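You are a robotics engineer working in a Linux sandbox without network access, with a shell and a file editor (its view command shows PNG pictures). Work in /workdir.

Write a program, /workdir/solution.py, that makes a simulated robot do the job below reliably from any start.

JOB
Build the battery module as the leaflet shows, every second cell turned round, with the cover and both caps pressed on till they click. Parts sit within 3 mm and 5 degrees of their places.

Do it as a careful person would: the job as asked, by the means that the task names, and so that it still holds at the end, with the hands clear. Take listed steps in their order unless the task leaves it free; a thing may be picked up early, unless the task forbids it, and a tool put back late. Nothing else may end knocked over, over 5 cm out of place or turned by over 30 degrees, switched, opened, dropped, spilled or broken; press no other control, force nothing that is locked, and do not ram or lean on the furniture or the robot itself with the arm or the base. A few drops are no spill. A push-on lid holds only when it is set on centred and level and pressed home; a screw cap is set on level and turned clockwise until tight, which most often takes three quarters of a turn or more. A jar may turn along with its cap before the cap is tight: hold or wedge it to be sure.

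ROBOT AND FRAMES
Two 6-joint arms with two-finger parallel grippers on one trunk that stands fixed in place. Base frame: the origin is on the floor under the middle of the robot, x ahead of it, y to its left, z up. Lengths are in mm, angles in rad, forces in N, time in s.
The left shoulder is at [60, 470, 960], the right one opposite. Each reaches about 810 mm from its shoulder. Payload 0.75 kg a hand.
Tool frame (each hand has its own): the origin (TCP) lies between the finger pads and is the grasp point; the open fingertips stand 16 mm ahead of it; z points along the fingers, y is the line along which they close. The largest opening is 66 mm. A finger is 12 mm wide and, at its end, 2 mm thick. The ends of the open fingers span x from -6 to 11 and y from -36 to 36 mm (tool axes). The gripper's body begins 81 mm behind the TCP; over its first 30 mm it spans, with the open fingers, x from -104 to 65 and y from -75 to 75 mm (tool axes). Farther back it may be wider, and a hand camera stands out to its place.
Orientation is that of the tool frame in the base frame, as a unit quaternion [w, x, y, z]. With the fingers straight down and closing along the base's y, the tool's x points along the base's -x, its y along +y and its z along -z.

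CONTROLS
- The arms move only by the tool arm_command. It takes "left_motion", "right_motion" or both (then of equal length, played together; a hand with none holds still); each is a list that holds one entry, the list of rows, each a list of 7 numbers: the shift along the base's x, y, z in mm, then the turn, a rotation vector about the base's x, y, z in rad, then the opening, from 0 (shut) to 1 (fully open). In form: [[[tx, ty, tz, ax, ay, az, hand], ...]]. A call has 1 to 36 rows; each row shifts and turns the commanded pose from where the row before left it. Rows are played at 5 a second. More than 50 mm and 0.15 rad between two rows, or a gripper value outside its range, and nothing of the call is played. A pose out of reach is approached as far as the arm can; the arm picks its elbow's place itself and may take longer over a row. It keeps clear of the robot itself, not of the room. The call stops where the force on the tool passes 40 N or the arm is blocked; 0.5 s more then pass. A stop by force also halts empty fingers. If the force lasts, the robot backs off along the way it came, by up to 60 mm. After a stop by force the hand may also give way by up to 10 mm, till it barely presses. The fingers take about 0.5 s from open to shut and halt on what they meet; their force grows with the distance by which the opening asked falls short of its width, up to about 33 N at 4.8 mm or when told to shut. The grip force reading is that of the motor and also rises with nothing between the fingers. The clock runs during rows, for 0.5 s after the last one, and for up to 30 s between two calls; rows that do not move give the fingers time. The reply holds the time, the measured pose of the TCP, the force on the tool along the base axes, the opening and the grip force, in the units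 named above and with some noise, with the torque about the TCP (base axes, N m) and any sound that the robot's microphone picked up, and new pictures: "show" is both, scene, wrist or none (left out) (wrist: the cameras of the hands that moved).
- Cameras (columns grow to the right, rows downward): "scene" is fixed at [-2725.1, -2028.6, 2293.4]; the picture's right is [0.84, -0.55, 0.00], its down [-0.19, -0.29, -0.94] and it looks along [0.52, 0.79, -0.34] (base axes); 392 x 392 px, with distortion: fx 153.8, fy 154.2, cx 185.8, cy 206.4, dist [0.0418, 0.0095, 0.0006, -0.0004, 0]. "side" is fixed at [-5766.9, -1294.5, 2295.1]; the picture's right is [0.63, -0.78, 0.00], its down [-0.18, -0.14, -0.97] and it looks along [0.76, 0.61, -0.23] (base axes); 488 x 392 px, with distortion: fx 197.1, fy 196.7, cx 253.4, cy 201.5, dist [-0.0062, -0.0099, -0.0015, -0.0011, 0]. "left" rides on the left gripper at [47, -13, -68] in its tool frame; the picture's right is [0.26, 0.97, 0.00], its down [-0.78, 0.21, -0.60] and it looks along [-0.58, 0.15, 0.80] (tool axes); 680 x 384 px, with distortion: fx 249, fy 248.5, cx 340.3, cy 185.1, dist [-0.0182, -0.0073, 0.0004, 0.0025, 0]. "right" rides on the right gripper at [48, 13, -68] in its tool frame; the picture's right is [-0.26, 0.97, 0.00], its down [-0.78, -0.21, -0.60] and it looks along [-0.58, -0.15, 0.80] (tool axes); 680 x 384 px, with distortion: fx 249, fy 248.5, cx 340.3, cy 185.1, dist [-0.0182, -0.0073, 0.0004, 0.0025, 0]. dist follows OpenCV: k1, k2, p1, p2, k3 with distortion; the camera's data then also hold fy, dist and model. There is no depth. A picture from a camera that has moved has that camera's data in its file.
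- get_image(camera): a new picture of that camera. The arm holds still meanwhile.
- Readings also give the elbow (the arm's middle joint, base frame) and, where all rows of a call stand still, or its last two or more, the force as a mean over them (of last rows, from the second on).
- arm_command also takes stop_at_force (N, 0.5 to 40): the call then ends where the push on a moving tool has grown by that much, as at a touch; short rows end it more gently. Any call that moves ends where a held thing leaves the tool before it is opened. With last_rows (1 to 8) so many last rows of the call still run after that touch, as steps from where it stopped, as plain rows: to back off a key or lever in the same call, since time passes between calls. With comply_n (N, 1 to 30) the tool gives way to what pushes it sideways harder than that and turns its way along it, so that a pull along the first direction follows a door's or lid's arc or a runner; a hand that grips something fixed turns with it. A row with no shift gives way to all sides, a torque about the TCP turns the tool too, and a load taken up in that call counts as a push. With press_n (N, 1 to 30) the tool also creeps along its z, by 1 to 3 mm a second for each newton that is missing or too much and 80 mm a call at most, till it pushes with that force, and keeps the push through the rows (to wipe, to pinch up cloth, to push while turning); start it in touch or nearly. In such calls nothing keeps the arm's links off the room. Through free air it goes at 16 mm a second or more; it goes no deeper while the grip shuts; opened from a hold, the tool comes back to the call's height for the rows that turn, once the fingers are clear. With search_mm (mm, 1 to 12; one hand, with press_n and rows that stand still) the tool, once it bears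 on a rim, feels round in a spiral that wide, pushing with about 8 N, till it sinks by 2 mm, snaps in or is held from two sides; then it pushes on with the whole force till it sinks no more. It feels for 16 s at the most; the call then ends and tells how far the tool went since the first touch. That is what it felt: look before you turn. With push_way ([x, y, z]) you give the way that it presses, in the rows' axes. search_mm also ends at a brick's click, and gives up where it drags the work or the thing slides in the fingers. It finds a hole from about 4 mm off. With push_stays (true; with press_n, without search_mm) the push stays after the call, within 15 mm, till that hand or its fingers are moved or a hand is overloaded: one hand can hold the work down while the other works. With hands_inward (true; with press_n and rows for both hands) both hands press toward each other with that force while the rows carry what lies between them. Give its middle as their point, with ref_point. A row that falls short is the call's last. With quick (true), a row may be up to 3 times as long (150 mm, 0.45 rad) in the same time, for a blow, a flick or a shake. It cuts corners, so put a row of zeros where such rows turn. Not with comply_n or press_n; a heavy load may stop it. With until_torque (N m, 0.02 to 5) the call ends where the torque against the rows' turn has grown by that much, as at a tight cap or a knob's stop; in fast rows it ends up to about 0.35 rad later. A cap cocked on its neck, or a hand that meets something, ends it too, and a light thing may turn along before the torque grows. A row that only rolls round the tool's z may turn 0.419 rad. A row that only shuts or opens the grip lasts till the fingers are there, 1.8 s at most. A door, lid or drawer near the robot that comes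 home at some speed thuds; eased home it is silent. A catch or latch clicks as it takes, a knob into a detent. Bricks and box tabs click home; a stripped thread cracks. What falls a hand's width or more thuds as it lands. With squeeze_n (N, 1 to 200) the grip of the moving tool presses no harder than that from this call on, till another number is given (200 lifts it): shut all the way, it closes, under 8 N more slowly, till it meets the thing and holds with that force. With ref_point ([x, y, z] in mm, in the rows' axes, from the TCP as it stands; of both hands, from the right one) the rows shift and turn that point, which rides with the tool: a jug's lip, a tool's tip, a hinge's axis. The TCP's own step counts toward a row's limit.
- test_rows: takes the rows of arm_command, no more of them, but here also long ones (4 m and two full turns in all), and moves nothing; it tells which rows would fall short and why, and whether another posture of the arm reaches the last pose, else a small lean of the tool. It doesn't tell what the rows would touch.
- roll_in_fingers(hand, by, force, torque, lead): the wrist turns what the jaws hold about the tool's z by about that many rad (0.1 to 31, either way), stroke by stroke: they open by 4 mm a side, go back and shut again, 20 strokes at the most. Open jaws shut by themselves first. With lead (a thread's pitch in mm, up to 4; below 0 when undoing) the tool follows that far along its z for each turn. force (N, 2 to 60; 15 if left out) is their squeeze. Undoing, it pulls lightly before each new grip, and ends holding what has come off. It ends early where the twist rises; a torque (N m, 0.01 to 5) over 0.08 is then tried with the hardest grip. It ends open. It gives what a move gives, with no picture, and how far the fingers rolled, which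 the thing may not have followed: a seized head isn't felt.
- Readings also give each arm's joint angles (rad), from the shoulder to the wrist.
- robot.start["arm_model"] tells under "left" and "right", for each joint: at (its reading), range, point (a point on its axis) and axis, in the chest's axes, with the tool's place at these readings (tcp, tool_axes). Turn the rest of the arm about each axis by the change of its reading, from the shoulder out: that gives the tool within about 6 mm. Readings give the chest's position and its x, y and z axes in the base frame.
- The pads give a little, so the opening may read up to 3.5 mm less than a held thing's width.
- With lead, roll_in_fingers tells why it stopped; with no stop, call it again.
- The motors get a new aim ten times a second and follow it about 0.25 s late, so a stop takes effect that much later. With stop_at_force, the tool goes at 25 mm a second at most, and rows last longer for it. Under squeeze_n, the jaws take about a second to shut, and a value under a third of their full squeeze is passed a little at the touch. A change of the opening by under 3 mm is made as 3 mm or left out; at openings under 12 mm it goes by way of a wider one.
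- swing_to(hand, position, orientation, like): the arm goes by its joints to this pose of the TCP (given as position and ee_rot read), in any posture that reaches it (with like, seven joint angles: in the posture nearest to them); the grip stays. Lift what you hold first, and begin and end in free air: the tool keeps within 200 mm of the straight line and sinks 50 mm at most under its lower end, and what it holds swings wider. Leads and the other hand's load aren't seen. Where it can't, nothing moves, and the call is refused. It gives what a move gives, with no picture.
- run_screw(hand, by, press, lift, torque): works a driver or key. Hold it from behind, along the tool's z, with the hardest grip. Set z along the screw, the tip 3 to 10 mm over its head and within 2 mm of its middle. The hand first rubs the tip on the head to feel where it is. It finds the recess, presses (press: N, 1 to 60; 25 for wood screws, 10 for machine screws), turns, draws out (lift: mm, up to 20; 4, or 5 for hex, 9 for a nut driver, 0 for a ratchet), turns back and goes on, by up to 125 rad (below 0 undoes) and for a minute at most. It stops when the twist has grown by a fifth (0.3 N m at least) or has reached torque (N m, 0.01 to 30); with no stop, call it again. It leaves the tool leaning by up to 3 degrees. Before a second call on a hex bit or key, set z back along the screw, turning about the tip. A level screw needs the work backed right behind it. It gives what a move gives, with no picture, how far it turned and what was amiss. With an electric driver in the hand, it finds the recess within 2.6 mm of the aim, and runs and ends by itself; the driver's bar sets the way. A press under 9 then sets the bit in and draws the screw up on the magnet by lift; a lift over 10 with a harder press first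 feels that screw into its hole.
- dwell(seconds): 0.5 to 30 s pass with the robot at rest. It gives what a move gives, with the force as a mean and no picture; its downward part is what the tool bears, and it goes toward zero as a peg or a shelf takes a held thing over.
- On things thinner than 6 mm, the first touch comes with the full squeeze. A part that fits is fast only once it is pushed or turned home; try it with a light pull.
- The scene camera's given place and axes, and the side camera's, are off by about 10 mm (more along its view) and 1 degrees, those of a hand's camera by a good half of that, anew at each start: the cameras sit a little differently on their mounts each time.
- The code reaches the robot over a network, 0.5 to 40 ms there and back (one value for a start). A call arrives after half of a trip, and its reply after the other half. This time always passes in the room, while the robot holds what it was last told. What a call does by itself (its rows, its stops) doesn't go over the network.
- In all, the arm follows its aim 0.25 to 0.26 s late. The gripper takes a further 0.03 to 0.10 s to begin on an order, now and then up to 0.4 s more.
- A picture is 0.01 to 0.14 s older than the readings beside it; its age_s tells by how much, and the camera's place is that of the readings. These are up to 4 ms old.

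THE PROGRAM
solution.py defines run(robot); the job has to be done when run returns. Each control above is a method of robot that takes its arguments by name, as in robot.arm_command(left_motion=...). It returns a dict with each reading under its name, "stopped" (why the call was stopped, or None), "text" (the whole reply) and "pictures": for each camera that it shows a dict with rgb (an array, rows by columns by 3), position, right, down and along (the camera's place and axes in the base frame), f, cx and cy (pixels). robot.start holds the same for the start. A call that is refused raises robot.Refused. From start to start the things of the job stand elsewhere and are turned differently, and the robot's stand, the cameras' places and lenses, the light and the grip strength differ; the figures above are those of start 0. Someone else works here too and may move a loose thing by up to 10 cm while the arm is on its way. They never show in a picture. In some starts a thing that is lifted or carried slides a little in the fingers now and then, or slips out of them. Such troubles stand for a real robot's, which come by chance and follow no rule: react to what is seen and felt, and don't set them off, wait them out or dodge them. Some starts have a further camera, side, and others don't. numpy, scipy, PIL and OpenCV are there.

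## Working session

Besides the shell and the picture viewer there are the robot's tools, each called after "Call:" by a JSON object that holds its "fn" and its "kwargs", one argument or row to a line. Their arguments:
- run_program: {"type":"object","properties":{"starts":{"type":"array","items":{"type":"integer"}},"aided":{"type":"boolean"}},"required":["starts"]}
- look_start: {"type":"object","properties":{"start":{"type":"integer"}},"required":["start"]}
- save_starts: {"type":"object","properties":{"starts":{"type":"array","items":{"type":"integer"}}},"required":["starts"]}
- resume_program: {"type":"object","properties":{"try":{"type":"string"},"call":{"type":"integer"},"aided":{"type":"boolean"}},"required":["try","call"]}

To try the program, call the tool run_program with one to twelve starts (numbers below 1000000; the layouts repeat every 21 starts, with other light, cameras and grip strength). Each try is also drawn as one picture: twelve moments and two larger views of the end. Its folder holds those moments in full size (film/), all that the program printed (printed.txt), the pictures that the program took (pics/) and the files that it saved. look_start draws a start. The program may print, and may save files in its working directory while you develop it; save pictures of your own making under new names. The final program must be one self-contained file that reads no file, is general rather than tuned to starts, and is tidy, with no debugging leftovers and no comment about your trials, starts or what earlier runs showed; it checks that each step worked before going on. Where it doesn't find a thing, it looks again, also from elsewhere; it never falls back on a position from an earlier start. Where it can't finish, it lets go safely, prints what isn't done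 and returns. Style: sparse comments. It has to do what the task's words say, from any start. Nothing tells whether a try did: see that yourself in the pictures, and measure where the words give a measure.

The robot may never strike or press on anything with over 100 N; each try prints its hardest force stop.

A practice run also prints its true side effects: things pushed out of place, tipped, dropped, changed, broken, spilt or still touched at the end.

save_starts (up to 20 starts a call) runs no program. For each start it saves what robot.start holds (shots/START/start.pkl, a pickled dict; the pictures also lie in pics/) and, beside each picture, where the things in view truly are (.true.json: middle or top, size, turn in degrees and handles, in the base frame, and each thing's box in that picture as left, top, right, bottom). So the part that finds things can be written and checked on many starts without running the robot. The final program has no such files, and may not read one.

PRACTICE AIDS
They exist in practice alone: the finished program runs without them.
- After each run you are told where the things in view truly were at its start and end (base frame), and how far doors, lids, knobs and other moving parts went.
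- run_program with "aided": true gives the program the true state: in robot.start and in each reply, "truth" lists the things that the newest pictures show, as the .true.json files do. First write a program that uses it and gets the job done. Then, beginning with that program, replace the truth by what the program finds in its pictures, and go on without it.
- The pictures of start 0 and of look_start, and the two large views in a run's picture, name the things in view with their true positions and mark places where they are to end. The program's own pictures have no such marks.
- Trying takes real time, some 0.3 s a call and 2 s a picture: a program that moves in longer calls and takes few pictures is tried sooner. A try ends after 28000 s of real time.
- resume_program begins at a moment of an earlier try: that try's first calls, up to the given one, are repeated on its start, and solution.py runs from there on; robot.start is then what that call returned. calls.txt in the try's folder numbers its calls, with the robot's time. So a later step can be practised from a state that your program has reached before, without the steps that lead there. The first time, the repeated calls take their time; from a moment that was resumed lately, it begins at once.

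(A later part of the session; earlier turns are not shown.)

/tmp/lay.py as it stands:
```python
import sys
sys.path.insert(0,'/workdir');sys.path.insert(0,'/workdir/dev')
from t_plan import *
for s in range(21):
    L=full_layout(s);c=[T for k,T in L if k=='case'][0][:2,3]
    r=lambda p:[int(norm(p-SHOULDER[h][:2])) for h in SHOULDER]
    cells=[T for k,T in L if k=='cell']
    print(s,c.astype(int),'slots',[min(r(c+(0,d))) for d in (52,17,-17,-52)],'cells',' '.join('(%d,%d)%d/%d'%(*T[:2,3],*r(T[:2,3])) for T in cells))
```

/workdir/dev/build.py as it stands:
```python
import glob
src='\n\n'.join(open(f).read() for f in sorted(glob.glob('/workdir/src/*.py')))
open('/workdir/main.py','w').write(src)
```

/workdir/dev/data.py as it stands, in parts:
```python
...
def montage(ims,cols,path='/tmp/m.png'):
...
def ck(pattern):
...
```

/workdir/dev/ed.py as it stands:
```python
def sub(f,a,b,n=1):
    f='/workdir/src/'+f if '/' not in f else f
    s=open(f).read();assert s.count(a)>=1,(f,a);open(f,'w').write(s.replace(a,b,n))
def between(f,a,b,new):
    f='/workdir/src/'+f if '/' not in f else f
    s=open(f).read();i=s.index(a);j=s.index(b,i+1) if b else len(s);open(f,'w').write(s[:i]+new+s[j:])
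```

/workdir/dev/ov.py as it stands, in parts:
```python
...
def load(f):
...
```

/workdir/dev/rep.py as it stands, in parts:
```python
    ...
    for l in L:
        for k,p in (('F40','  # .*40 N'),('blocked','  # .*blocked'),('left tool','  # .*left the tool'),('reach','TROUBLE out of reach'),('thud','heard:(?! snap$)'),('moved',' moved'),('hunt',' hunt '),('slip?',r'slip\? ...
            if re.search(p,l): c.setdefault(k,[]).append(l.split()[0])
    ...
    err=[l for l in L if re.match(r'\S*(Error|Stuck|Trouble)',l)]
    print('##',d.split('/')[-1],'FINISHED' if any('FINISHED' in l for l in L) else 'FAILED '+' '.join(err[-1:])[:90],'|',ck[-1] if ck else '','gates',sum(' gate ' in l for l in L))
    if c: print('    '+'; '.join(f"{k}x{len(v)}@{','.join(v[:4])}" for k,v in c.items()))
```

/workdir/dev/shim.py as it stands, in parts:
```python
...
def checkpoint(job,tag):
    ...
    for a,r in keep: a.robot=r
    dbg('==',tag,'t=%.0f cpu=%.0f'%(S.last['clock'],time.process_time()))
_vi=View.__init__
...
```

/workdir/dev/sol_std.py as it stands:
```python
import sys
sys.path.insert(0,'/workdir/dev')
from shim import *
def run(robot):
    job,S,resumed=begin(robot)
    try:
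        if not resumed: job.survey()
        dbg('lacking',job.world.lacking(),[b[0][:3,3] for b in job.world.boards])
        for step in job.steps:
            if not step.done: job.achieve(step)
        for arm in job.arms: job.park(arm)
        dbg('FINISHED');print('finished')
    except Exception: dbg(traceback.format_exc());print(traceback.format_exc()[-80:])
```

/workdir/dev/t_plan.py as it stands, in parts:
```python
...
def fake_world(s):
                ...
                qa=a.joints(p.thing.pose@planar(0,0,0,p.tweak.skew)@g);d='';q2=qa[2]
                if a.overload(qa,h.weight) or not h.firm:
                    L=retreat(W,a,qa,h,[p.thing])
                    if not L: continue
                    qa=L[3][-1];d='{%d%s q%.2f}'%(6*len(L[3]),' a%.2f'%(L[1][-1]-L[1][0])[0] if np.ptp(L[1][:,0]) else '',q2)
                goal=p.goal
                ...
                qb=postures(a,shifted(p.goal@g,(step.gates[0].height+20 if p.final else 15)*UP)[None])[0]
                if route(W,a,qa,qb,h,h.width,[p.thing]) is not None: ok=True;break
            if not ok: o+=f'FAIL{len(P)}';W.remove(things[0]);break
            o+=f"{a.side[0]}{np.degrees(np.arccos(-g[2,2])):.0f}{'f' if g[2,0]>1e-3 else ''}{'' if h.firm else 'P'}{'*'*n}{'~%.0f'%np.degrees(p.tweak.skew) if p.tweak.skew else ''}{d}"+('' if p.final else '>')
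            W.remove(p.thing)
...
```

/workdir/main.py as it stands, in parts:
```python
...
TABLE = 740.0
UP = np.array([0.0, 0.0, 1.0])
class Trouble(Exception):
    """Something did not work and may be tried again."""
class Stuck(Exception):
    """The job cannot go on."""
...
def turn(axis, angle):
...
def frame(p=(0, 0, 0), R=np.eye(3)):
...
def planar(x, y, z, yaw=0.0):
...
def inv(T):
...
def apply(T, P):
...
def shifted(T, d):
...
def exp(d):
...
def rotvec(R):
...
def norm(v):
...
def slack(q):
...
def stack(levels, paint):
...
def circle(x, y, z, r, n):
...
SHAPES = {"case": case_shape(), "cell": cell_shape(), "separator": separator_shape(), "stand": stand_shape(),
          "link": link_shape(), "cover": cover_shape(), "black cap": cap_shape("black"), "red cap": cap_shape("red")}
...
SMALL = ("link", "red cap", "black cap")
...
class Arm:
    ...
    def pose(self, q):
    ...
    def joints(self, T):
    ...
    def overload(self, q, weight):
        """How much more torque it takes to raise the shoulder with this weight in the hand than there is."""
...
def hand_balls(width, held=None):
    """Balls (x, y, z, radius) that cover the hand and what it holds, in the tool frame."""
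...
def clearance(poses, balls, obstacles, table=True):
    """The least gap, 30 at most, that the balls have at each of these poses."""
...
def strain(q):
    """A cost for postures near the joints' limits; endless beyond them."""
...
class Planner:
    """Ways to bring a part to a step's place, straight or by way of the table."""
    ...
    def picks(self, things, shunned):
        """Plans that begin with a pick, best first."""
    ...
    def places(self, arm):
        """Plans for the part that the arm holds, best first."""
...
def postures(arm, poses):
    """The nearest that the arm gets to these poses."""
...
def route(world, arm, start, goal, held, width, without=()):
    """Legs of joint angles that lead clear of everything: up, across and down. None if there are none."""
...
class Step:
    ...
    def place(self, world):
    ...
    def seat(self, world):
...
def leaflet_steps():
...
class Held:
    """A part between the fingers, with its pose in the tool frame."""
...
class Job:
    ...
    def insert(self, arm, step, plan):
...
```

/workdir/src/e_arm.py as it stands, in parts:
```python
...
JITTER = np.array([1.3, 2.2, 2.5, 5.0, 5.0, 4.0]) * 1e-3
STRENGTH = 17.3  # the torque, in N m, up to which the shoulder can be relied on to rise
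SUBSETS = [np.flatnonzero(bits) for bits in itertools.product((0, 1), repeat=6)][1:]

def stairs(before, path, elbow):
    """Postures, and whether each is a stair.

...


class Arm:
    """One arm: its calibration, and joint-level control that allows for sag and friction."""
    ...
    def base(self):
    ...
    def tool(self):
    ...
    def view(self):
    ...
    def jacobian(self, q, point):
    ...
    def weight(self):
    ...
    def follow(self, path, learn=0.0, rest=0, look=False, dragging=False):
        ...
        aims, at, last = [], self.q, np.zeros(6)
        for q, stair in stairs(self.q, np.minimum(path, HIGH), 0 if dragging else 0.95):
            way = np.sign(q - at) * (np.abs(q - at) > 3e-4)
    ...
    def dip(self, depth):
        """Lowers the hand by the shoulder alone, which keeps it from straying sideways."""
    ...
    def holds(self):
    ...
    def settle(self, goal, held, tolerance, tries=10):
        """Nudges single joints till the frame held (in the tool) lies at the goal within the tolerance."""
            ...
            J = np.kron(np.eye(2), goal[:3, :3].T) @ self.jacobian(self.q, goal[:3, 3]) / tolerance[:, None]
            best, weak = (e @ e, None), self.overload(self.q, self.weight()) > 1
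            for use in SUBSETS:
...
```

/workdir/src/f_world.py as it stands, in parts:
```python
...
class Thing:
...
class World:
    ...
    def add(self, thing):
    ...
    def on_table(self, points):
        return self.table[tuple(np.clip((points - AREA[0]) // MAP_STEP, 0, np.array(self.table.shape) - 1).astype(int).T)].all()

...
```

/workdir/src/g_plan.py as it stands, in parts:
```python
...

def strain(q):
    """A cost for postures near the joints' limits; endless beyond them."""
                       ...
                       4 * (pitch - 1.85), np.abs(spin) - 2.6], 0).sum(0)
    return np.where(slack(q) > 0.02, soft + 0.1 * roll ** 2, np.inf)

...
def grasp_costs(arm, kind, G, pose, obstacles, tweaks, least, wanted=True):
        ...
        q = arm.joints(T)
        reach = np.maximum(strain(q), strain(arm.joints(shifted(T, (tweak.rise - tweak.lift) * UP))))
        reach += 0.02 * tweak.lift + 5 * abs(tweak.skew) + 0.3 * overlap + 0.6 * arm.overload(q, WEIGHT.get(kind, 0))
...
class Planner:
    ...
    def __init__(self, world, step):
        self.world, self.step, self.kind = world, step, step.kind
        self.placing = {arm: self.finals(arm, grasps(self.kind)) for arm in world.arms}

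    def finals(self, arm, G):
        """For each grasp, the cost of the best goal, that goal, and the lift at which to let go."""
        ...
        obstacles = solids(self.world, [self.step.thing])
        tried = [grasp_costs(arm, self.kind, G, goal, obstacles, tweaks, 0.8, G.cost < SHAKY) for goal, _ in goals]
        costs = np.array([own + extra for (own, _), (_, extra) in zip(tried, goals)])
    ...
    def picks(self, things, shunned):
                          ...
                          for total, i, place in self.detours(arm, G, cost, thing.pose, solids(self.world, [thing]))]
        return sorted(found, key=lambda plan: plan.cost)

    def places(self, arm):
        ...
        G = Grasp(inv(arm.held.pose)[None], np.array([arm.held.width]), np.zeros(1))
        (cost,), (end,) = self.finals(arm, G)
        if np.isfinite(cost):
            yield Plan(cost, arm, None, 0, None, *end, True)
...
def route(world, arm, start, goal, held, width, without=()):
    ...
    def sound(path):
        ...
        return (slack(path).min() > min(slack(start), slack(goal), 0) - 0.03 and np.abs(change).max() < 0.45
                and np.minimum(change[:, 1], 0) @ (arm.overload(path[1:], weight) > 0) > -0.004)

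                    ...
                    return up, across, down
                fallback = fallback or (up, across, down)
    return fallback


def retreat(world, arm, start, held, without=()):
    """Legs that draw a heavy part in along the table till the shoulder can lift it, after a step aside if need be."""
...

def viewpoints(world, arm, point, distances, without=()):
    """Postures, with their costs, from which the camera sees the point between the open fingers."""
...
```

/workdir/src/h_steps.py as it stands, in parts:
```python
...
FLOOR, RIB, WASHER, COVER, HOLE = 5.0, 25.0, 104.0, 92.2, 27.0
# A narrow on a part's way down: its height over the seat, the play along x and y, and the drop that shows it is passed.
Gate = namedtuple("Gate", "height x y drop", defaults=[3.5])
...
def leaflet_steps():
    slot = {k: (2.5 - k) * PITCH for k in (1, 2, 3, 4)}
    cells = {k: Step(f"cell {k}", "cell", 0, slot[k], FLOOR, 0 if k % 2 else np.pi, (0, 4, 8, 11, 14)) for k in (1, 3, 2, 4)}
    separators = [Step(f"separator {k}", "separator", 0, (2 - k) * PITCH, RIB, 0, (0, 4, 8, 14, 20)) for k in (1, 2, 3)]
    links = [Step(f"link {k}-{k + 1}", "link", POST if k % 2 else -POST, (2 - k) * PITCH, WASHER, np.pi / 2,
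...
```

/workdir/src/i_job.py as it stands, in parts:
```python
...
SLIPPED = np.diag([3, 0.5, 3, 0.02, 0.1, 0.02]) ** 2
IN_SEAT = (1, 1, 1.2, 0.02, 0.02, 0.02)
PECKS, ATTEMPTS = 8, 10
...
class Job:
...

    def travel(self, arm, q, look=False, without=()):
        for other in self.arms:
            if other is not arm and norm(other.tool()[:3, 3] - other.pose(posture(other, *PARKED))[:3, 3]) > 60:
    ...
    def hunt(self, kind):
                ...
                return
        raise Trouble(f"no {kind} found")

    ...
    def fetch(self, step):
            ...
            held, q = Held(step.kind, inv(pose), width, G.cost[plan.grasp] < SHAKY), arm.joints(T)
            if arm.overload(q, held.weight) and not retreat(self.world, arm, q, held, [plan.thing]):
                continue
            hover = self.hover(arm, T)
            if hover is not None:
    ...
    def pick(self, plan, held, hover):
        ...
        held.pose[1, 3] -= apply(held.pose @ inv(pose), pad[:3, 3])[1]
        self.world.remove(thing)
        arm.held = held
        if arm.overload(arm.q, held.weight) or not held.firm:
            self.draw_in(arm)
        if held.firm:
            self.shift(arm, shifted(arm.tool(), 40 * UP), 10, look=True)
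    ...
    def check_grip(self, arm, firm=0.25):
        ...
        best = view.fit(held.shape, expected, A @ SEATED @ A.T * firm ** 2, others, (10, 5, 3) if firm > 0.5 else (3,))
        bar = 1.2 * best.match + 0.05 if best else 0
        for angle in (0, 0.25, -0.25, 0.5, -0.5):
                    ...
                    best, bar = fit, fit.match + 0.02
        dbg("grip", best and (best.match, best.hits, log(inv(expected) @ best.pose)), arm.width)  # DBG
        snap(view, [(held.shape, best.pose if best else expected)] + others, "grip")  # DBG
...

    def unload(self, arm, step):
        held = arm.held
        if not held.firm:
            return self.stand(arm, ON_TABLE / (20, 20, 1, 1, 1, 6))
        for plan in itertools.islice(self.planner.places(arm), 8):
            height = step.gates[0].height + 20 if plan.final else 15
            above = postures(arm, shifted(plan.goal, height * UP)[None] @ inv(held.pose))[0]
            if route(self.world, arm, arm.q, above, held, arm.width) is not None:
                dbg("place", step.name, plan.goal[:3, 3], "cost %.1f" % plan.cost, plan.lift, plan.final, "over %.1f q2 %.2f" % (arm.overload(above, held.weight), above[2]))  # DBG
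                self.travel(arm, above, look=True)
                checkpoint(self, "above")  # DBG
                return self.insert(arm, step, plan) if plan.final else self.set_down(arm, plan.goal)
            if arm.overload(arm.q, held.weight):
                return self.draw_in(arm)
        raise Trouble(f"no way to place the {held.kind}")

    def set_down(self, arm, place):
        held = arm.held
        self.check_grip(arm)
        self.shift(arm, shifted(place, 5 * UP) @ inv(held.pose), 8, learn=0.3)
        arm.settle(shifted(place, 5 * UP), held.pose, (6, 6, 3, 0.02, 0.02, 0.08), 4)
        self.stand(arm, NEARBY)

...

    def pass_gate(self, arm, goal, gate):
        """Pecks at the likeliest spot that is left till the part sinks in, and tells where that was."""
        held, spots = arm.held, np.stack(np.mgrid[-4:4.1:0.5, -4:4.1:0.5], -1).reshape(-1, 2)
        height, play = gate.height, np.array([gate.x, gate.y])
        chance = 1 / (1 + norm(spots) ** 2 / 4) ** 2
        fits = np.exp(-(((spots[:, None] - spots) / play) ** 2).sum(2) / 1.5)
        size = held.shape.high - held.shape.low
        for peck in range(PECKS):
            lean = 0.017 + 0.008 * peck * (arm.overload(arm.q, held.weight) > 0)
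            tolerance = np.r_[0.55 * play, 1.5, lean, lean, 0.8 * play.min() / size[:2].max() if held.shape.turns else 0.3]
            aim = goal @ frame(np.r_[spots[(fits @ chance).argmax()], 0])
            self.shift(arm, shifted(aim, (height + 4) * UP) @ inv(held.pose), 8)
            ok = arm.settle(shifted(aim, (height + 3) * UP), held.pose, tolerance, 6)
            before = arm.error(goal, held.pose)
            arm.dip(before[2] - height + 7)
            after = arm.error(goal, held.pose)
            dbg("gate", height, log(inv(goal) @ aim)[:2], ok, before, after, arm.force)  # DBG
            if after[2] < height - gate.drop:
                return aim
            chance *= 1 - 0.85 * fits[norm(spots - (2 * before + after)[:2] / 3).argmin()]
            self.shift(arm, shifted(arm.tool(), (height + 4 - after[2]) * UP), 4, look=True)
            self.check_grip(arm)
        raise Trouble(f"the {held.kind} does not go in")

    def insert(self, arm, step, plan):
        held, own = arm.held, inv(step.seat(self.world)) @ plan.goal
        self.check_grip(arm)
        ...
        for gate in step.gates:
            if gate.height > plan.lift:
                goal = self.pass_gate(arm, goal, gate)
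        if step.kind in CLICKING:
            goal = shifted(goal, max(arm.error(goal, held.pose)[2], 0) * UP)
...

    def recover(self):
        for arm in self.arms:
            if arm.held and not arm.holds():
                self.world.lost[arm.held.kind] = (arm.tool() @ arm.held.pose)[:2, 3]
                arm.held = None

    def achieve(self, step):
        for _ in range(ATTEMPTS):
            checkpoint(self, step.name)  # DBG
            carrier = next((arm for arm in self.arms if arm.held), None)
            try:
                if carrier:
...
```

View /workdir/runs/033_start31/film.png

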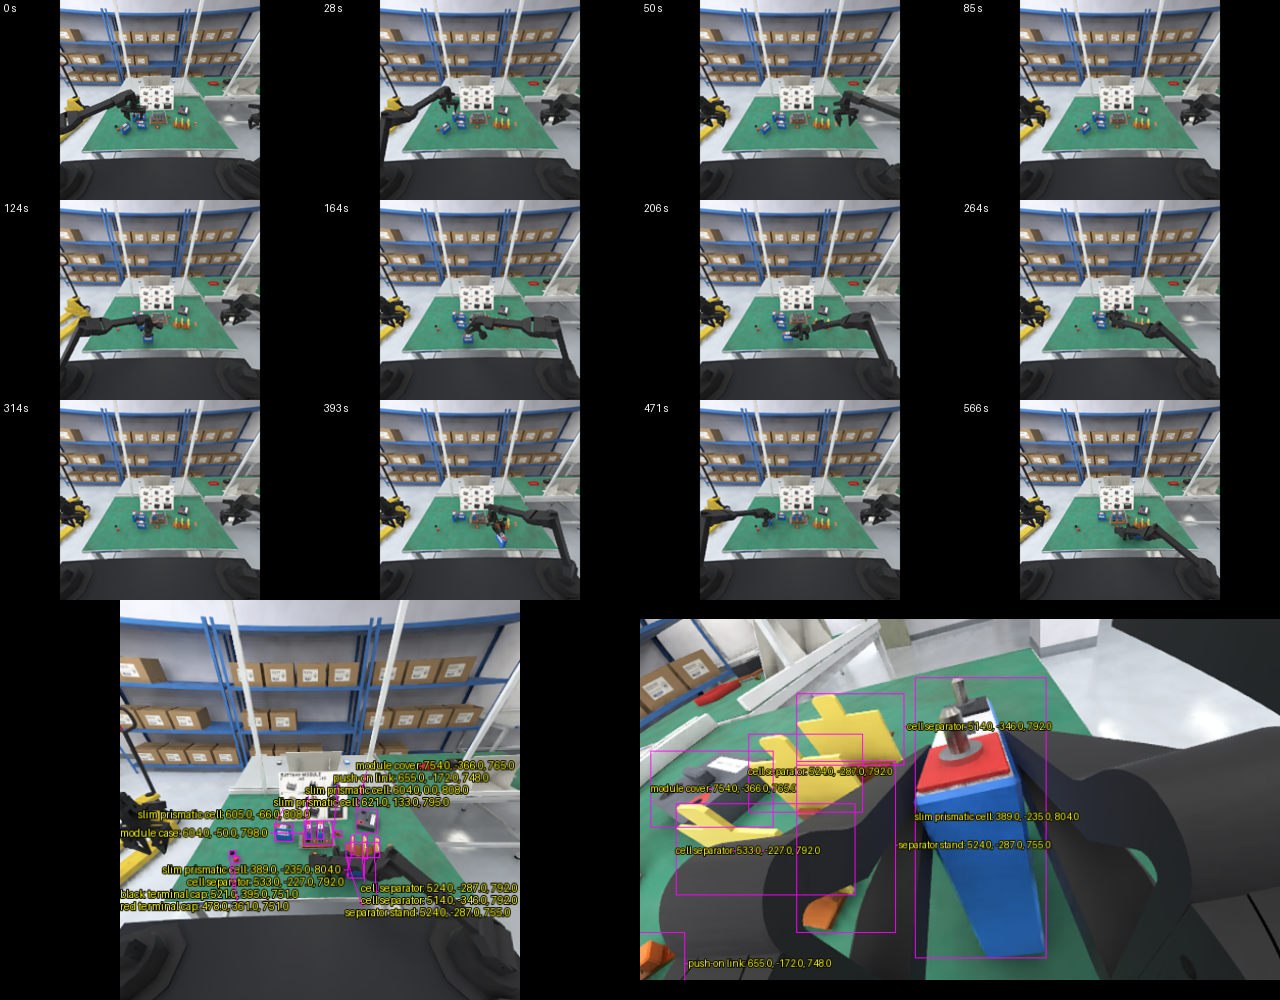

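```bash
cd /workdir; grep -e ' pick c' -e ' place ' -e 'drawn' -e 'set down' runs/033_start30/log.txt | cut -c1-120; echo; grep -e ' pick c' -e ' place ' -e ' gate ' runs/033_start31/log.txt | cut -c1-150; cd dev; python3 t_plan.py 4 0 3 9 10 11 14 16 18
```

```text
22 pick cell 1 right (389.4 -190.3 740.0) cost 2.5 0 0 8 30 True tilt 40 28.00 over 0.0 q2 1.53
29 place cell 1 (557.8 -107.3 753.0) cost 1.7 14 True over 1.1 q2 1.14
48 pick cell 3 left (417.8 139.5 740.0) cost 3.8 0 0 8 30 False tilt 0 28.00 over 0.0 q2 1.42
57 place cell 3 (320.0 25.0 740.0) cost 3.8 0 False over 0.0 q2 1.26
61 set down [320.7 24.8 741.2 | -0.4 -0.0 45.1]
63 pick cell 3 right (320.7 24.8 740.0) cost 0.8 0 0 8 30 True tilt 25 28.00 over 0.0 q2 1.51
73 place cell 3 (556.9 -174.0 753.0) cost 0.5 0 True over 0.4 q2 1.13
90 pick cell 2 left (546.6 108.5 740.0) cost 6.6 0 0 8 30 False tilt 30 28.00 over 1.5 q2 1.10
103 drawn [1.4 -2.0 1.4 | -0.3 -0.1 -0.2] (7.6 -9.2 -6.0)
104 place cell 2 (345.0 0.0 740.0) cost 5.2 0 False over 0.0 q2 1.59
109 set down [346.6 -2.8 741.5 | -0.3 -0.6 -90.3]
111 pick cell 2 right (346.6 -2.8 740.0) cost 2.1 0 0 8 30 True tilt 30 28.00 over 0.0 q2 1.59
120 place cell 2 (295.0 -100.0 740.0) cost 5.1 0 False over 0.0 q2 1.14
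124 set down [294.2 -102.2 742.6 | -0.2 1.0 89.6]
126 pick cell 2 right (294.2 -102.2 740.0) cost 2.1 0 0 8 30 True tilt 30 28.00 over 0.0 q2 1.17
133 place cell 2 (345.0 -150.0 740.0) cost 5.1 0 False over 0.0 q2 1.12
136 set down [342.5 -151.8 740.8 | -0.3 0.6 45.1]
138 pick cell 2 right (342.5 -151.8 740.0) cost 18.0 0 0 8 30 False tilt 0 28.00 over 0.0 q2 1.72
145 place cell 2 (395.0 -200.0 740.0) cost 18.0 0 False over 0.0 q2 1.71
149 set down [396.5 -199.5 740.3 | 0.8 0.6 -180.0]
151 pick cell 2 right (396.5 -199.5 740.0) cost 18.0 0 0 8 30 False tilt 0 28.00 over 0.0 q2 1.71
160 place cell 2 (420.0 -225.0 740.0) cost 18.0 0 False over 0.0 q2 1.68
165 set down [420.4 -223.6 740.4 | 0.2 0.1 -90.1]

21 pick cell 1 left (464.4 273.2 740.0) cost 11.1 0 0 8 30 False tilt 0 28.00 over 0.0 q2 1.61
28 place cell 1 (345.0 50.0 740.0) cost 11.1 0 False over 0.0 q2 1.28
33 pick cell 1 right (344.6 50.5 740.0) cost 8.1 0 0 8 30 True tilt 70 28.00 over 0.0 q2 1.74
39 pick cell 1 right (344.6 49.9 740.0) cost 8.2 0 0 8 30 True tilt 70 28.00 over 0.0 q2 1.79
48 place cell 1 (603.0 -1.4 752.9) cost 4.2 14 True over 3.3 q2 0.79
56 gate 95 (0.0 0.0) True [0.3 -0.1 98.3 | -0.6 0.0 0.3] [0.1 -0.5 94.2 | -0.8 0.3 0.1] (-11.7 -18.4 -4.9)
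62 gate 95 (0.0 0.0) True [1.2 -0.2 98.1 | -0.8 0.1 -0.1] [-0.9 -1.9 87.1 | -1.3 0.8 -0.1] (10.9 14.9 -5.8)
68 gate 56 (0.0 0.0) True [0.4 -0.3 59.6 | -0.4 0.3 0.1] [0.1 -0.9 53.9 | -0.3 0.4 -0.1] (7.3 8.3 -3.9)
73 gate 56 (0.0 0.5) True [0.5 0.5 60.4 | -0.5 0.1 -0.1] [-0.0 0.1 51.1 | -0.9 0.3 0.0] (2.3 1.1 -4.5)
79 gate 18 (0.0 0.0) True [-0.3 0.5 21.4 | -0.0 0.2 -0.1] [-0.8 -0.8 12.0 | -0.4 0.3 -0.1] (9.6 13.6 -6.9)
83 pick cell 3 left (499.2 122.6 740.0) cost 7.4 0 0 8 30 False tilt 20 28.00 over 0.9 q2 1.18
97 place cell 3 (345.0 0.0 740.0) cost 6.7 0 False over 0.0 q2 1.43
103 pick cell 3 right (349.0 -6.3 740.0) cost 3.6 0 0 8 30 True tilt 55 28.00 over 0.0 q2 1.59
112 place cell 3 (602.4 -68.1 753.0) cost 2.0 0 True over 2.4 q2 1.01
120 gate 95 (0.0 0.0) True [-1.3 0.2 98.1 | 0.3 0.1 -0.1] [-1.8 -2.4 85.1 | -0.7 0.9 -0.2] (0.2 1.3 -6.5)
122 gate 56 (0.0 0.0) True [-0.2 -0.1 58.4 | -0.2 0.0 0.2] [-0.6 -2.8 49.0 | -1.0 0.7 0.1] (-9.5 -10.6 -6.9)
125 gate 18 (0.0 0.0) True [0.5 0.2 20.1 | 0.0 -0.1 -0.0] [-1.6 -0.5 11.9 | -0.1 0.5 0.1] (-2.1 -2.5 -5.8)
130 pick cell 2 left (623.4 214.2 740.0) cost 11.2 0 0 8 30 False tilt 30 28.00 over 1.5 q2 1.25
142 place cell 2 (370.0 0.0 740.0) cost 9.8 0 False over 0.0 q2 1.50
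149 pick cell 2 right (372.3 -1.1 740.0) cost 6.7 0 0 8 30 True tilt 55 28.00 over 0.0 q2 1.81
159 place cell 2 (345.0 -150.0 740.0) cost 9.5 0 False over 0.0 q2 1.18
161 place cell 2 (345.0 -250.0 740.0) cost 9.5 0 False over 0.0 q2 1.44
162 place cell 2 (370.0 -250.0 740.0) cost 9.5 0 False over 0.0 q2 1.35
164 TROUBLE no way to place the cell
164 TROUBLE no way to place the cell
164 TROUBLE no way to place the cell
164 TROUBLE no way to place the cell
0 [ 555 -100] r50f~9/5  l5f>r35f/1  l30f{72 a0.10 q1.19}>r40f/3  FAIL12 35s
3 [ 555 -100] l10>r50f/4  l20f{30 q1.34}>r35f/1  l30f{78 q1.11}>r40f/3  FAIL12 25s
9 [ 555 -150] r35f/2  l0>r25f/1  l30f{66 q1.15}>r30f/2  l60f{156 q0.84}>r25f/1 22s
10 [605 -50] l0*>l70f/8q0.77  l20{48 q1.18}>r60f/4  l30f{72 q1.24}>r60f{24 q1.66}/7  l50f~17{114 q0.93}>r50/4 36s
11 [ 555 -150] r40f~9{60 q1.08}/4  l0>r25f/1  l50f{120 q0.99}>r30f/2  FAIL12 45s
14 [ 505 -250] r5f/1  r25{48 q1.36}/1  l0>r0/1  r40**{150 a0.05 q0.78}/7 19s
16 [555   0] l50f/4  r50/4q0.77  l50/5q0.77  FAIL12 17s
18 [555   0] l50f/4  l65f/6q0.79  l50{90 q1.05}/7q0.77  l55~-26{132 q0.83}>r50{18 q1.57}/4 17s
```

```bash
cd /workdir; cat > /tmp/d1.py <<'E'
import sys;sys.path.insert(0,'/workdir/dev')
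from data import *
import main
main.dbg=print
for pat in ('033_start30/ck/0120*','033_start31/ck/0159*'):
    job=ck(pat);arm=[a for a in job.arms if a.held][0];h=arm.held;W=job.world;step=job.steps[2];P=job.planner
    print([(t.kind,t.pose[:3,3].round(1).tolist(),np.degrees(rotvec(t.pose[:3,:3])).round(1).tolist()) for t in W.things if not t.loose])
    for p in itertools.islice(P.places(arm),2):
        print(p.cost,p.final,p.lift)
        if p.final:
            above=postures(arm,shifted(p.goal,115*UP)[None]@inv(h.pose))[0];print(arm.q,above,route(W,arm,arm.q,above,h,arm.width) is None)
    g=step.seat(W);T=shifted(g,14*UP)@inv(h.pose);q=arm.joints(np.array([T,shifted(T,91*UP)]));print(q,strain(q),arm.overload(q,5.3))
    b=hand_balls(33);print([(t.kind,clearance(T[None],b,[(t.pose,t.shape.boxes)]).round(1)) for t in W.things if not t.loose],clearance(T[None],b,[(shifted(g,14*UP),SHAPES['cell'].boxes)],False))
E
python3 /tmp/d1.py
```

```text
[('case', [556.9, -158.0, 748.1], [-0.0, 0.0, -0.7]), ('cell', [557.5, -107.2, 753.4], [0.5, -0.4, -0.7]), ('cell', [557.4, -174.5, 753.4], [0.2, -0.1, -0.6])]
5.1083240108771815 False 0
5.1274447486247166 False 0
[[ 0.72  0.7   1.27 -0.45  0.83 -2.09]
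 [ 0.71  0.6   1.12 -0.38  1.05 -2.22]] [0.02 0.01] [1.01 0.82]
[('case', array([25.1], dtype=float32)), ('cell', array([0.8], dtype=float32)), ('cell', array([0.7], dtype=float32))] [2.41]
[('case', [602.6, -51.6, 748.0], [-0.1, -0.1, -0.2]), ('cell', [602.1, -1.0, 753.2], [0.4, -0.2, 0.3]), ('cell', [603.0, -68.4, 753.3], [-0.4, -0.3, -0.1])]
9.54871742700887 False 0
9.578944513296587 False 0
[[ 0.89  0.97  0.96 -1.06  0.79 -1.57]
 [ 0.89  0.86  0.87 -0.91  0.9  -1.79]] [0.68 1.01] [3.   2.84]
[('case', array([17.7], dtype=float32)), ('cell', array([0.8], dtype=float32)), ('cell', array([0.4], dtype=float32))] [2.38]
```

```bash
cd /workdir/dev; cat > /tmp/d2.py <<'E'
import sys;sys.path.insert(0,'/workdir/dev')
from t_plan import *
ims=[]
for s in (0,3,11,16,18,10,9,14):
    W=fake_world(s);im=np.full((560,400,3),255,np.uint8)
    px=lambda P:np.int32(np.c_[(620-P[:,1])*.4,(950-P[:,0])*.7*.57+20])
    px=lambda P:np.int32(np.c_[(600-P[:,1])*.42,(900-P[:,0])*.42])
    im=np.full((360,520,3),255,np.uint8)
    for t in W.things:
        cv2.polylines(im,[cv2.convexHull(px(apply(t.pose,t.shape.vertices)))],True,(0,0,200) if t.kind=='cell' else (0,0,0))
    for sy in (470,-470):
        for r in (600,700): cv2.circle(im,tuple(px(np.array([[60,sy]]))[0].tolist()),int(r*.42),(255,150,150))
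    cv2.putText(im,str(s),(5,20),0,.7,(0,0,0));ims.append(im[:320])
    c=max(W.all('cell'),key=lambda t:min(norm(t.pose[:2,3]-(60,sy)) for sy in (470,-470)));print(s,c.pose[:2,3],[round(norm(c.pose[:2,3]-(60,sy))) for sy in (470,-470)])
montage(ims,3)
E
python3 /tmp/d2.py
```

```text
0 [677. 109.] [715, 846]
3 [ 704. -183.] [917, 705]
11 [ 670. -125.] [852, 701]
16 [689. 106.] [727, 853]
18 [720. 323.] [676, 1032]
10 [621. 133.] [654, 824]
9 [660.  72.] [720, 809]
14 [614. -24.] [742, 711]
```

View /tmp/m.png

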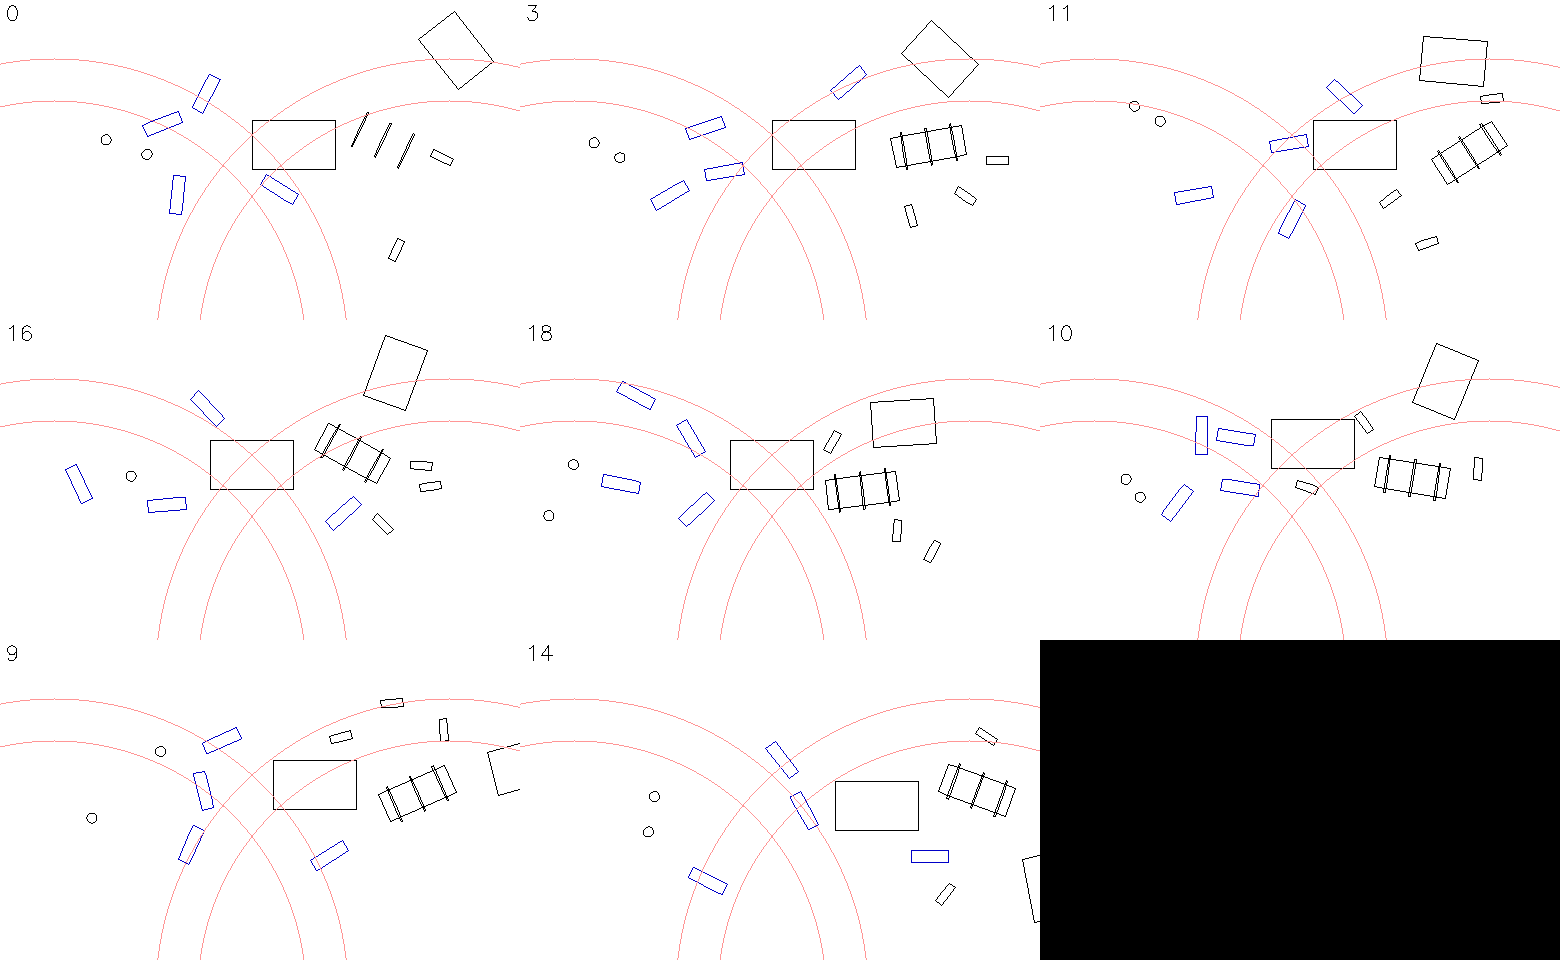

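```bash
cd /workdir; cat > /tmp/p.py <<'E'
import sys;sys.path.insert(0,'/workdir/dev')
from ed import *
# gates
between('h_steps.py','# A narrow on','CLICKING','''# A narrow on a part's way down: its height over the seat, the play along x and y, the drop that shows it is passed,
# and the shift along y and lean with which to meet it.
Gate = namedtuple("Gate", "height x y drop shift lean", defaults=[3.5, 0, 0])
GATES = {"cell": [Gate(95, 3.0, 2.4), Gate(56, 2.6, 2.4), Gate(18, 2.6, 1.3)],
         "cell by the wall": [Gate(95, 3.0, 2.2, 3.5, -1.6, 0.015), Gate(56, 2.6, 2.2, 3.5, -0.8, 0.02), Gate(18, 2.6, 1.4, 3.5, 0.5, 0.022)],
         "separator": [Gate(76.5, 3.0, 1.2), Gate(36, 2.8, 2.0)], "link": [Gate(12, 1.6, 1.6)],
         "cover": [Gate(8.2, 1.0, 2.0, 2.8)], "red cap": [Gate(6, 1.2, 1.2, 2.3)], "black cap": [Gate(6, 1.2, 1.2, 2.3)]}
''')
sub('h_steps.py','''(0, 4, 8, 11, 14)) for k in (1, 3, 2, 4)}
''','''(0, 4, 8, 11, 14, 15.5)) for k in (1, 3, 2, 4)}
    cells[1].gates = cells[4].gates = GATES["cell by the wall"]
''')
between('i_job.py','    def pass_gate','    def insert','''    def pass_gate(self, arm, goal, gate):
        """Pecks at the likeliest spot that is left till the part sinks in, and tells where that was."""
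        held, spots = arm.held, np.stack(np.mgrid[-4:4.1:0.5, -4:4.1:0.5], -1).reshape(-1, 2)
        height, play, size = gate.height, np.array([gate.x, gate.y]), held.shape.high - held.shape.low
        chance = 1 / (1 + norm(spots) ** 2 / 4) ** 2
        fits = np.exp(-(((spots[:, None] - spots) / play) ** 2).sum(2) / 1.5)
        middle = shifted(goal, height * UP) @ frame((0, gate.shift, 0), turn(0, gate.lean))
        for peck in range(PECKS):
            lean = 0.015 + 0.006 * peck * (arm.overload(arm.q, held.weight) > 0)
            tolerance = np.r_[0.55 * play, 1.5, lean, lean, 0.8 * play.min() / size[:2].max() if held.shape.turns else 0.3]
            spot = frame(np.r_[spots[(fits @ chance).argmax()], 0])
            arc = arm.jacobian(arm.q, middle[:3, 3])[:3, 1]
            self.shift(arm, shifted(middle @ spot, 4 * arc / arc[2]) @ inv(held.pose), 8)
            ok = arm.settle(shifted(middle @ spot, 3 * arc / arc[2]), held.pose, tolerance, 6)
            before = arm.error(middle, held.pose)
            arm.dip(before[2] + 7)
            after = arm.error(middle, held.pose)
            dbg("gate", height, spot[:2, 3], ok, before, after)  # DBG
            if after[2] < -gate.drop:
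                return goal @ spot
            chance *= 1 - 0.85 * fits[norm(spots - before[:2] + before[2] * arc[:2] @ middle[:2, :2] / arc[2]).argmin()]
            self.shift(arm, shifted(arm.tool(), (4 - after[2]) * UP), 4, look=True)
            self.check_grip(arm)
        raise Trouble(f"the {held.kind} does not go in")

''')
between('i_job.py','    def unload','    def set_down','''    def unload(self, arm, step):
        held = arm.held
        if not held.firm:
            return self.stand(arm, ON_TABLE / (20, 20, 1, 1, 1, 6))
        for plan in itertools.islice(self.planner.places(arm), 8):
            height, error = step.gates[0].height + 20 if plan.final else 15, arm.error(plan.goal, held.pose)
            if plan.final and norm(error[:2]) < 10 and error[2] < height - 10 and norm(error[3:]) < 0.2:
                arm.play([], look=True)
                return self.insert(arm, step, plan)
            above = postures(arm, shifted(plan.goal, height * UP)[None] @ inv(held.pose))[0]
            if route(self.world, arm, arm.q, above, held, arm.width) is not None:
                dbg("place", step.name, plan.goal[:3, 3], "cost %.1f" % plan.cost, plan.lift, plan.final, "over %.1f q2 %.2f" % (arm.overload(above, held.weight), above[2]))  # DBG
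                self.travel(arm, above, look=True)
                checkpoint(self, "above")  # DBG
                return self.insert(arm, step, plan) if plan.final else self.set_down(arm, plan.goal)
            if arm.overload(arm.q, held.weight) > RESERVE:
                break
        if arm.overload(arm.q, held.weight):
            return self.draw_in(arm)
        raise Trouble(f"no way to place the {held.kind}")

''')
sub('i_job.py','''            if gate.height > plan.lift:''','''            if plan.lift < gate.height < arm.error(goal, held.pose)[2] + gate.drop:''')
between('i_job.py','        bar = 1.2','        dbg("grip"','''        bar = (1.2 * best.match + 0.05 if held.kind in SMALL else best.match + 0.07) if best else 0
        sinking = -arm.tool()[2, :3]
        for angle, slide in SLIPS:
            if bar < (0.92 if abs(angle) < 0.6 else 0.6) + 0.05 * (held.kind == "separator"):
                start = inv(arm.mount) @ frame(PAD + slide * sinking, turn(1, angle)) @ frame(-PAD) @ held.pose
                fit = view.fit(held.shape, start, A @ SLIPPED @ A.T, others, (24, 12, 6, 3, 3))
                if fit and fit.match > bar:
                    dbg("slip?", best and best.match, fit.match)  # DBG
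                    best, bar = fit, fit.match + 0.02
''')
sub('i_job.py','IN_SEAT =','SLIPS = [(0, 0), (0, 6), (0, 11)] + [(s * angle, 2) for angle in (0.25, 0.5, 0.75, 1.0) for s in (1, -1)]\nIN_SEAT =')
sub('i_job.py','''            if arm.overload(q, held.weight) and not retreat(self.world, arm, q, held, [plan.thing]):
                continue
''','''            if arm.overload(q, held.weight) and not retreat(self.world, arm, q, held, [plan.thing], RESERVE):
                continue
''')
sub('i_job.py','''        self.world.remove(thing)
        arm.held = held
        if arm.overload(arm.q, held.weight) or not held.firm:
            self.draw_in(arm)
''','''        self.world.remove(thing)
        arm.held, held.origin = held, thing.pose
        if arm.overload(arm.q, held.weight) > 0.3 or not held.firm:
            self.draw_in(arm)
''')
between('i_job.py','    def recover','    def achieve','''    def recover(self):
        """Takes a part that has left the fingers to be right under them, till a picture tells otherwise."""
        for arm in self.arms:
            held = arm.held
            if held and not arm.holds():
                T, arm.held = arm.tool() @ held.pose, None
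                below = planar(*T[:2, 3], TABLE, np.arctan2(T[1, 0], T[0, 0]))
                self.world.add(Thing(held.kind, held.origin if norm((T - held.origin)[:2, 3]) < 15 else below, ROUGHLY))
                dbg("DROPPED", held.kind, T[:3, 3], held.origin[:3, 3])  # DBG

''')
sub('i_job.py','ON_TABLE / (20, 20, 1, 1, 1, 6)','ROUGHLY')
sub('f_world.py','NOISE =','ROUGHLY = np.array([15, 15, 0.1, 0.001, 0.001, 0.5])\nNOISE =')
sub('e_arm.py','''STRENGTH = 17.3  # the torque, in N m, up to which the shoulder can be relied on to rise''','''STRENGTH, RESERVE = 17.3, 1.0  # the torque, in N m, up to which the shoulder rises readily, and what more it may''')
sub('e_arm.py','self.weight()) > 1','self.weight()) > RESERVE')
between('e_arm.py','def stairs','class Arm','''def stairs(before, path, dragging):
    """Postures, and whether each is a stair.

    With the arm nearly straight, the friction of shoulder and elbow turning against each other
    reads as a collision. There they take turns, the rising one first unless the table is to bear the load.
    """
    for q in path:
        d = q - before
        if min(q[2], before[2]) < 0.95 and d[1] * d[2] < 0 and min(abs(d[1]), abs(d[2])) > 3e-4:
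            half, waiting = before + d / 2, 1 + int((d[2] > 0) != dragging)
            half[[waiting, 3 - waiting]] = before[waiting], q[3 - waiting]
            half[4] -= (half[1] + half[2] - before[1] - before[2] - (d[1] + d[2]) / 2) * np.cos(q[3])
            yield half, True
            yield q, True
        else:
            yield q, False
        before = q


''')
sub('e_arm.py','0 if dragging else 0.95)','dragging)')
# planner
sub('g_plan.py','''def strain(q):''','''def strain(q, margin=0.02):''')
sub('g_plan.py','slack(q) > 0.02, soft','slack(q) > margin, soft')
sub('g_plan.py','''        reach = np.maximum(strain(q), strain(arm.joints(shifted(T, (tweak.rise - tweak.lift) * UP))))''','''        reach = strain(np.array([q, arm.joints(shifted(T, (tweak.rise - tweak.lift) * UP))]), 0.02 * np.sign(least)).max(0)''')
sub('g_plan.py','self.finals(arm, grasps(self.kind))','self.finals(arm, grasps(self.kind), 0.8)')
sub('g_plan.py','def finals(self, arm, G):','def finals(self, arm, G, least):')
sub('g_plan.py','tweaks, 0.8, G.cost','tweaks, least, G.cost')
sub('g_plan.py','self.finals(arm, G)\n','self.finals(arm, G, -0.7)\n')
sub('g_plan.py','(arm.overload(path[1:], weight) > 0)','(arm.overload(path[1:], weight) > RESERVE)')
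sub('g_plan.py','''                fallback = fallback or (up, across, down)
''','''                if not weight:
                    fallback = fallback or (up, across, down)
''')
between('g_plan.py','def retreat','def viewpoints','''def retreat(world, arm, start, held, without=(), enough=None):
    """Legs that draw a heavy part in along the table till the shoulder can lift it, after a step aside if need be."""
    A, balls, obstacles = arm.pose(start), hand_balls(held.width, held), solids(world, without)
    height = apply(A @ held.pose, part_balls(held.kind)[:, :3])[:, 2].min() - TABLE
    least = min(room(arm, start[None], balls, obstacles, False)[0], 8) - 2

    def clear(path):
        moved = norm((arm.pose(path) - A)[:, :2, 3])
        return (room(arm, path, balls, obstacles, False) > np.minimum(least + 0.2 * moved, 6)) & (slack(path) > -0.03)

    best = arm.overload(start, held.weight + 0.4) - 0.3 if enough is None else enough, None
    for lift, angle, side in [(0, 0, 0), *itertools.product((15, 125), (0.05, 0.1, 0.16, 0.23, 0.3, 0.4, 0.55) * held.firm, (1, -1))]:
        up = straight(arm, A, shifted(A, max(lift - height, 0) * UP), held.weight)
        aside = np.linspace(up[-1], up[-1] + side * angle * np.eye(6)[0], 30)
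        B = arm.pose(aside[-1])
        C = shifted(B, (3 - height - (B - A)[2, 3]) * UP)
        legs, inward = (up, aside, straight(arm, B, C)), np.r_[(arm.base() - C)[:2, 3], 0]
        for bearing in (0, 0.35, -0.35, 0.7, -0.7, 0.95, -0.95) * bool(clear(np.vstack(legs)).all()):
            pull = straight(arm, C, shifted(C, turn(2, bearing) @ inward * 260 / norm(inward)))
            left = arm.overload(pull, held.weight + 0.4)
            count = np.r_[clear(pull) & world.on_table(arm.pose(pull)[:, :2, 3]), False].argmin()
            needed = max(np.r_[left == 0, True].argmax() + 1, 2 if held.firm else 9)
            if count >= needed:
                return *legs, pull[:needed]
            if count > 2 and left[count - 1] < best[0]:
                best = left[count - 1], (*legs, pull[:count])
    return best[1]


''')
sub('f_world.py','.astype(int).T)].all()','.astype(int).T)]')
sub('/workdir/dev/t_plan.py','retreat(W,a,qa,h,[p.thing])','retreat(W,a,qa,h,[p.thing],RESERVE)')
sub('/workdir/dev/t_plan.py',"d='{%d%s q%.2f}'%(6*len(L[3]),","d='{%d%s%s q%.2f}'%(6*len(L[3]),' o%.1f'%a.overload(qa,5.3) if a.overload(qa,5.3) else '',")
sub('/workdir/dev/t_plan.py',"if not L: continue","if not L: why+='R';continue")
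sub('/workdir/dev/t_plan.py',"ok=False\n","ok=False;why=''\n")
sub('/workdir/dev/t_plan.py',"is not None: ok=True;break\n","is not None: ok=True;break\n                why+='T'\n")
sub('/workdir/dev/t_plan.py',"FAIL{len(P)}","FAIL{len(P)}{why}")
E
python3 /tmp/p.py; python3 dev/build.py; cd dev; (python3 t_plan.py 4 0 3 9 10 & python3 t_plan.py 4 11 14 16 18; wait)
```

```text
11 [ 555 -150] r40f~9{60 q1.08}/4  l0>r25f/1  l50f{120 q0.99}>r30f/2  r30f{204 a-0.10 q0.67}>r25f/1 26s
0 [ 555 -100] r50f~9/5  l5f>r35f/1  l30f{108 q1.19}>r40f/3  l45{216 q0.89}>r25f/2 28s
14 [ 505 -250] r5f/1  r25{48 q1.36}/1  l0>r0/1  r45{204 q0.93}/6 17s
3 [ 555 -100] l10>r50f/3  l20f{30 q1.34}>r35f/1  l30f{78 q1.11}>r40f/3  FAIL12RRRRRRRRRRRR 29s
16 [555   0] l50f/4  r50/4q0.77  l50/5q0.77  l50fP{156 q0.96}>l30f{90 q0.94}>r50/4 20s
9 [ 555 -150] r35f/2  l0>r25f/1  l30f{66 q1.15}>r30f/2  l60f{156 q0.84}>r25f/1 23s
18 [555   0] l50f/3  l65f/6q0.79  l55{84 q1.08}/6q0.88  l55~-26{132 q0.83}>r50{18 q1.57}/4 16s
10 [605 -50] l0*>l70f/8q0.77  l20{48 q1.18}>r60f/4  l30f{72 q1.24}>r60f{24 q1.66}/7  l50f~17{114 q0.93}>r50/4 39s
```

```bash
cd /workdir/dev; cat > /tmp/d3.py <<'E'
import sys;sys.path.insert(0,'/workdir/dev')
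from t_plan import *
W=fake_world(3);steps=leaflet_steps()
cells=sorted(W.all('cell'),key=lambda t:t.pose[0,3])
for t,s in zip(cells[:3],steps): W.remove(t);W.add(Thing('cell',s.place(W),loose=False))
t=cells[3];print(log(t.pose),[(x.kind,log(x.pose)[[0,1,5]]) for x in W.things if x.kind in('stand','cover')])
G=grasps('cell')
for p in Planner(W,steps[3]).picks([t],lambda a,t:0)[:14]:
    g=G.pose[p.grasp];a=p.arm;h=Held('cell',inv(g),G.width[p.grasp],G.cost[p.grasp]<SHAKY)
    qa=a.joints(p.thing.pose@planar(0,0,0,p.tweak.skew)@g);o=''
    for k in range(3):
        L=retreat(W,a,qa,h,[t])
        o+=' | %.1f q2 %.2f'%(a.overload(qa,5.3),qa[2])
        if not L: break
        o+=' a%.2f'%(L[1][-1]-L[1][0])[0];qa=L[3][-1];o+=str((a.pose(qa)@h.pose)[:2,3].round())
    print('%.1f'%p.cost,p.final,p.grasp,'%.0f'%np.degrees(np.arccos(-g[2,2])),p.tweak.skew,h.firm,o)
E
python3 /tmp/d3.py
```

```text
[ 704.   -183.    740.      0.      0.      2.29] [('cover', array([ 760.  , -400.  ,   -0.75])), ('stand', array([ 551.  , -373.  ,    0.17]))]
14.9 False 435 45 0 False  | 3.0 q2 1.04 a0.00[ 659. -230.] | 1.3 q2 1.43
14.9 False 435 45 0 False  | 3.0 q2 1.04 a0.00[ 659. -230.] | 1.3 q2 1.43
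14.9 False 435 45 0 False  | 3.0 q2 1.04 a0.00[ 659. -230.] | 1.3 q2 1.43
14.9 False 435 45 0 False  | 3.0 q2 1.04 a0.00[ 659. -230.] | 1.3 q2 1.43
14.9 False 435 45 0 False  | 3.0 q2 1.04 a0.00[ 659. -230.] | 1.3 q2 1.43
14.9 False 435 45 0 False  | 3.0 q2 1.04 a0.00[ 659. -230.] | 1.3 q2 1.43
15.0 False 435 45 0 False  | 3.0 q2 1.04 a0.00[ 659. -230.] | 1.3 q2 1.43
15.0 False 435 45 0 False  | 3.0 q2 1.04 a0.00[ 659. -230.] | 1.3 q2 1.43
15.0 False 435 45 0 False  | 3.0 q2 1.04 a0.00[ 659. -230.] | 1.3 q2 1.43
15.0 False 435 45 0 False  | 3.0 q2 1.04 a0.00[ 659. -230.] | 1.3 q2 1.43
15.1 False 435 45 0 False  | 3.0 q2 1.04 a0.00[ 659. -230.] | 1.3 q2 1.43
15.1 False 435 45 0 False  | 3.0 q2 1.04 a0.00[ 659. -230.] | 1.3 q2 1.43
```

```bash
cd /workdir; cat > /tmp/p.py <<'E'
import sys;sys.path.insert(0,'/workdir/dev')
from ed import *
sub('g_plan.py','''        return sorted(found, key=lambda plan: plan.cost)
''','''        best = {(plan.arm, plan.thing, plan.grasp): plan for plan in sorted(found, key=lambda plan: -plan.cost)}
        return sorted(best.values(), key=lambda plan: plan.cost)
''')
sub('g_plan.py','def retreat(world, arm, start, held, without=(), enough=None):','def retreat(world, arm, start, held, without=(), enough=np.inf):')
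sub('g_plan.py','best = arm.overload(start, held.weight + 0.4) - 0.3 if enough is None else enough, None','best = min(arm.overload(start, held.weight + 0.4) - 0.3, enough if held.firm else np.inf), None')
sub('i_job.py','if arm.overload(q, held.weight) and not retreat','if arm.overload(q, held.weight) > RESERVE and not retreat')
sub('/workdir/dev/t_plan.py',"if a.overload(qa,h.weight) or not h.firm:","if a.overload(qa,h.weight)>RESERVE or not h.firm:")
E
python3 /tmp/p.py; python3 dev/build.py; cd dev; python3 t_plan.py 4 3
```

```text
3 [ 555 -100] l10>r50f/3  l20f>r35f/1  l30f{78 q1.11}>r40f/3  r45fP{72 o1.3 q1.04}>r40~34{96 q1.09}/7 32s
```

```bash
cd /workdir; sed -i "s/'t=%.0f cpu=%.0f'%(S.last\['clock'\],time.process_time())/'t=%.0f cpu=%.0f %dMB'%(S.last['clock'],time.process_time(),__import__('resource').getrusage(0).ru_maxrss>>10)/" dev/shim.py; python3 - <<'E'
import sys;sys.path.insert(0,'/workdir/dev')
from ed import *
sub('i_job.py','raise Trouble(f"no {kind} found")','raise Stuck(f"no {kind} found")')
sub('/workdir/dev/rep.py',"('left tool','  # .*left the tool')","('DROP','DROPPED')")
sub('/workdir/dev/rep.py',"err[-1:])[:90]","err[-1:])[:70]")
sub('/workdir/solution.py',"print(traceback.format_exc()[-80:])","print(traceback.format_exc()[-40:])")
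E
python3 dev/build.py; cp solution.py dev/sol_std.py
```

```text
(no output)
```

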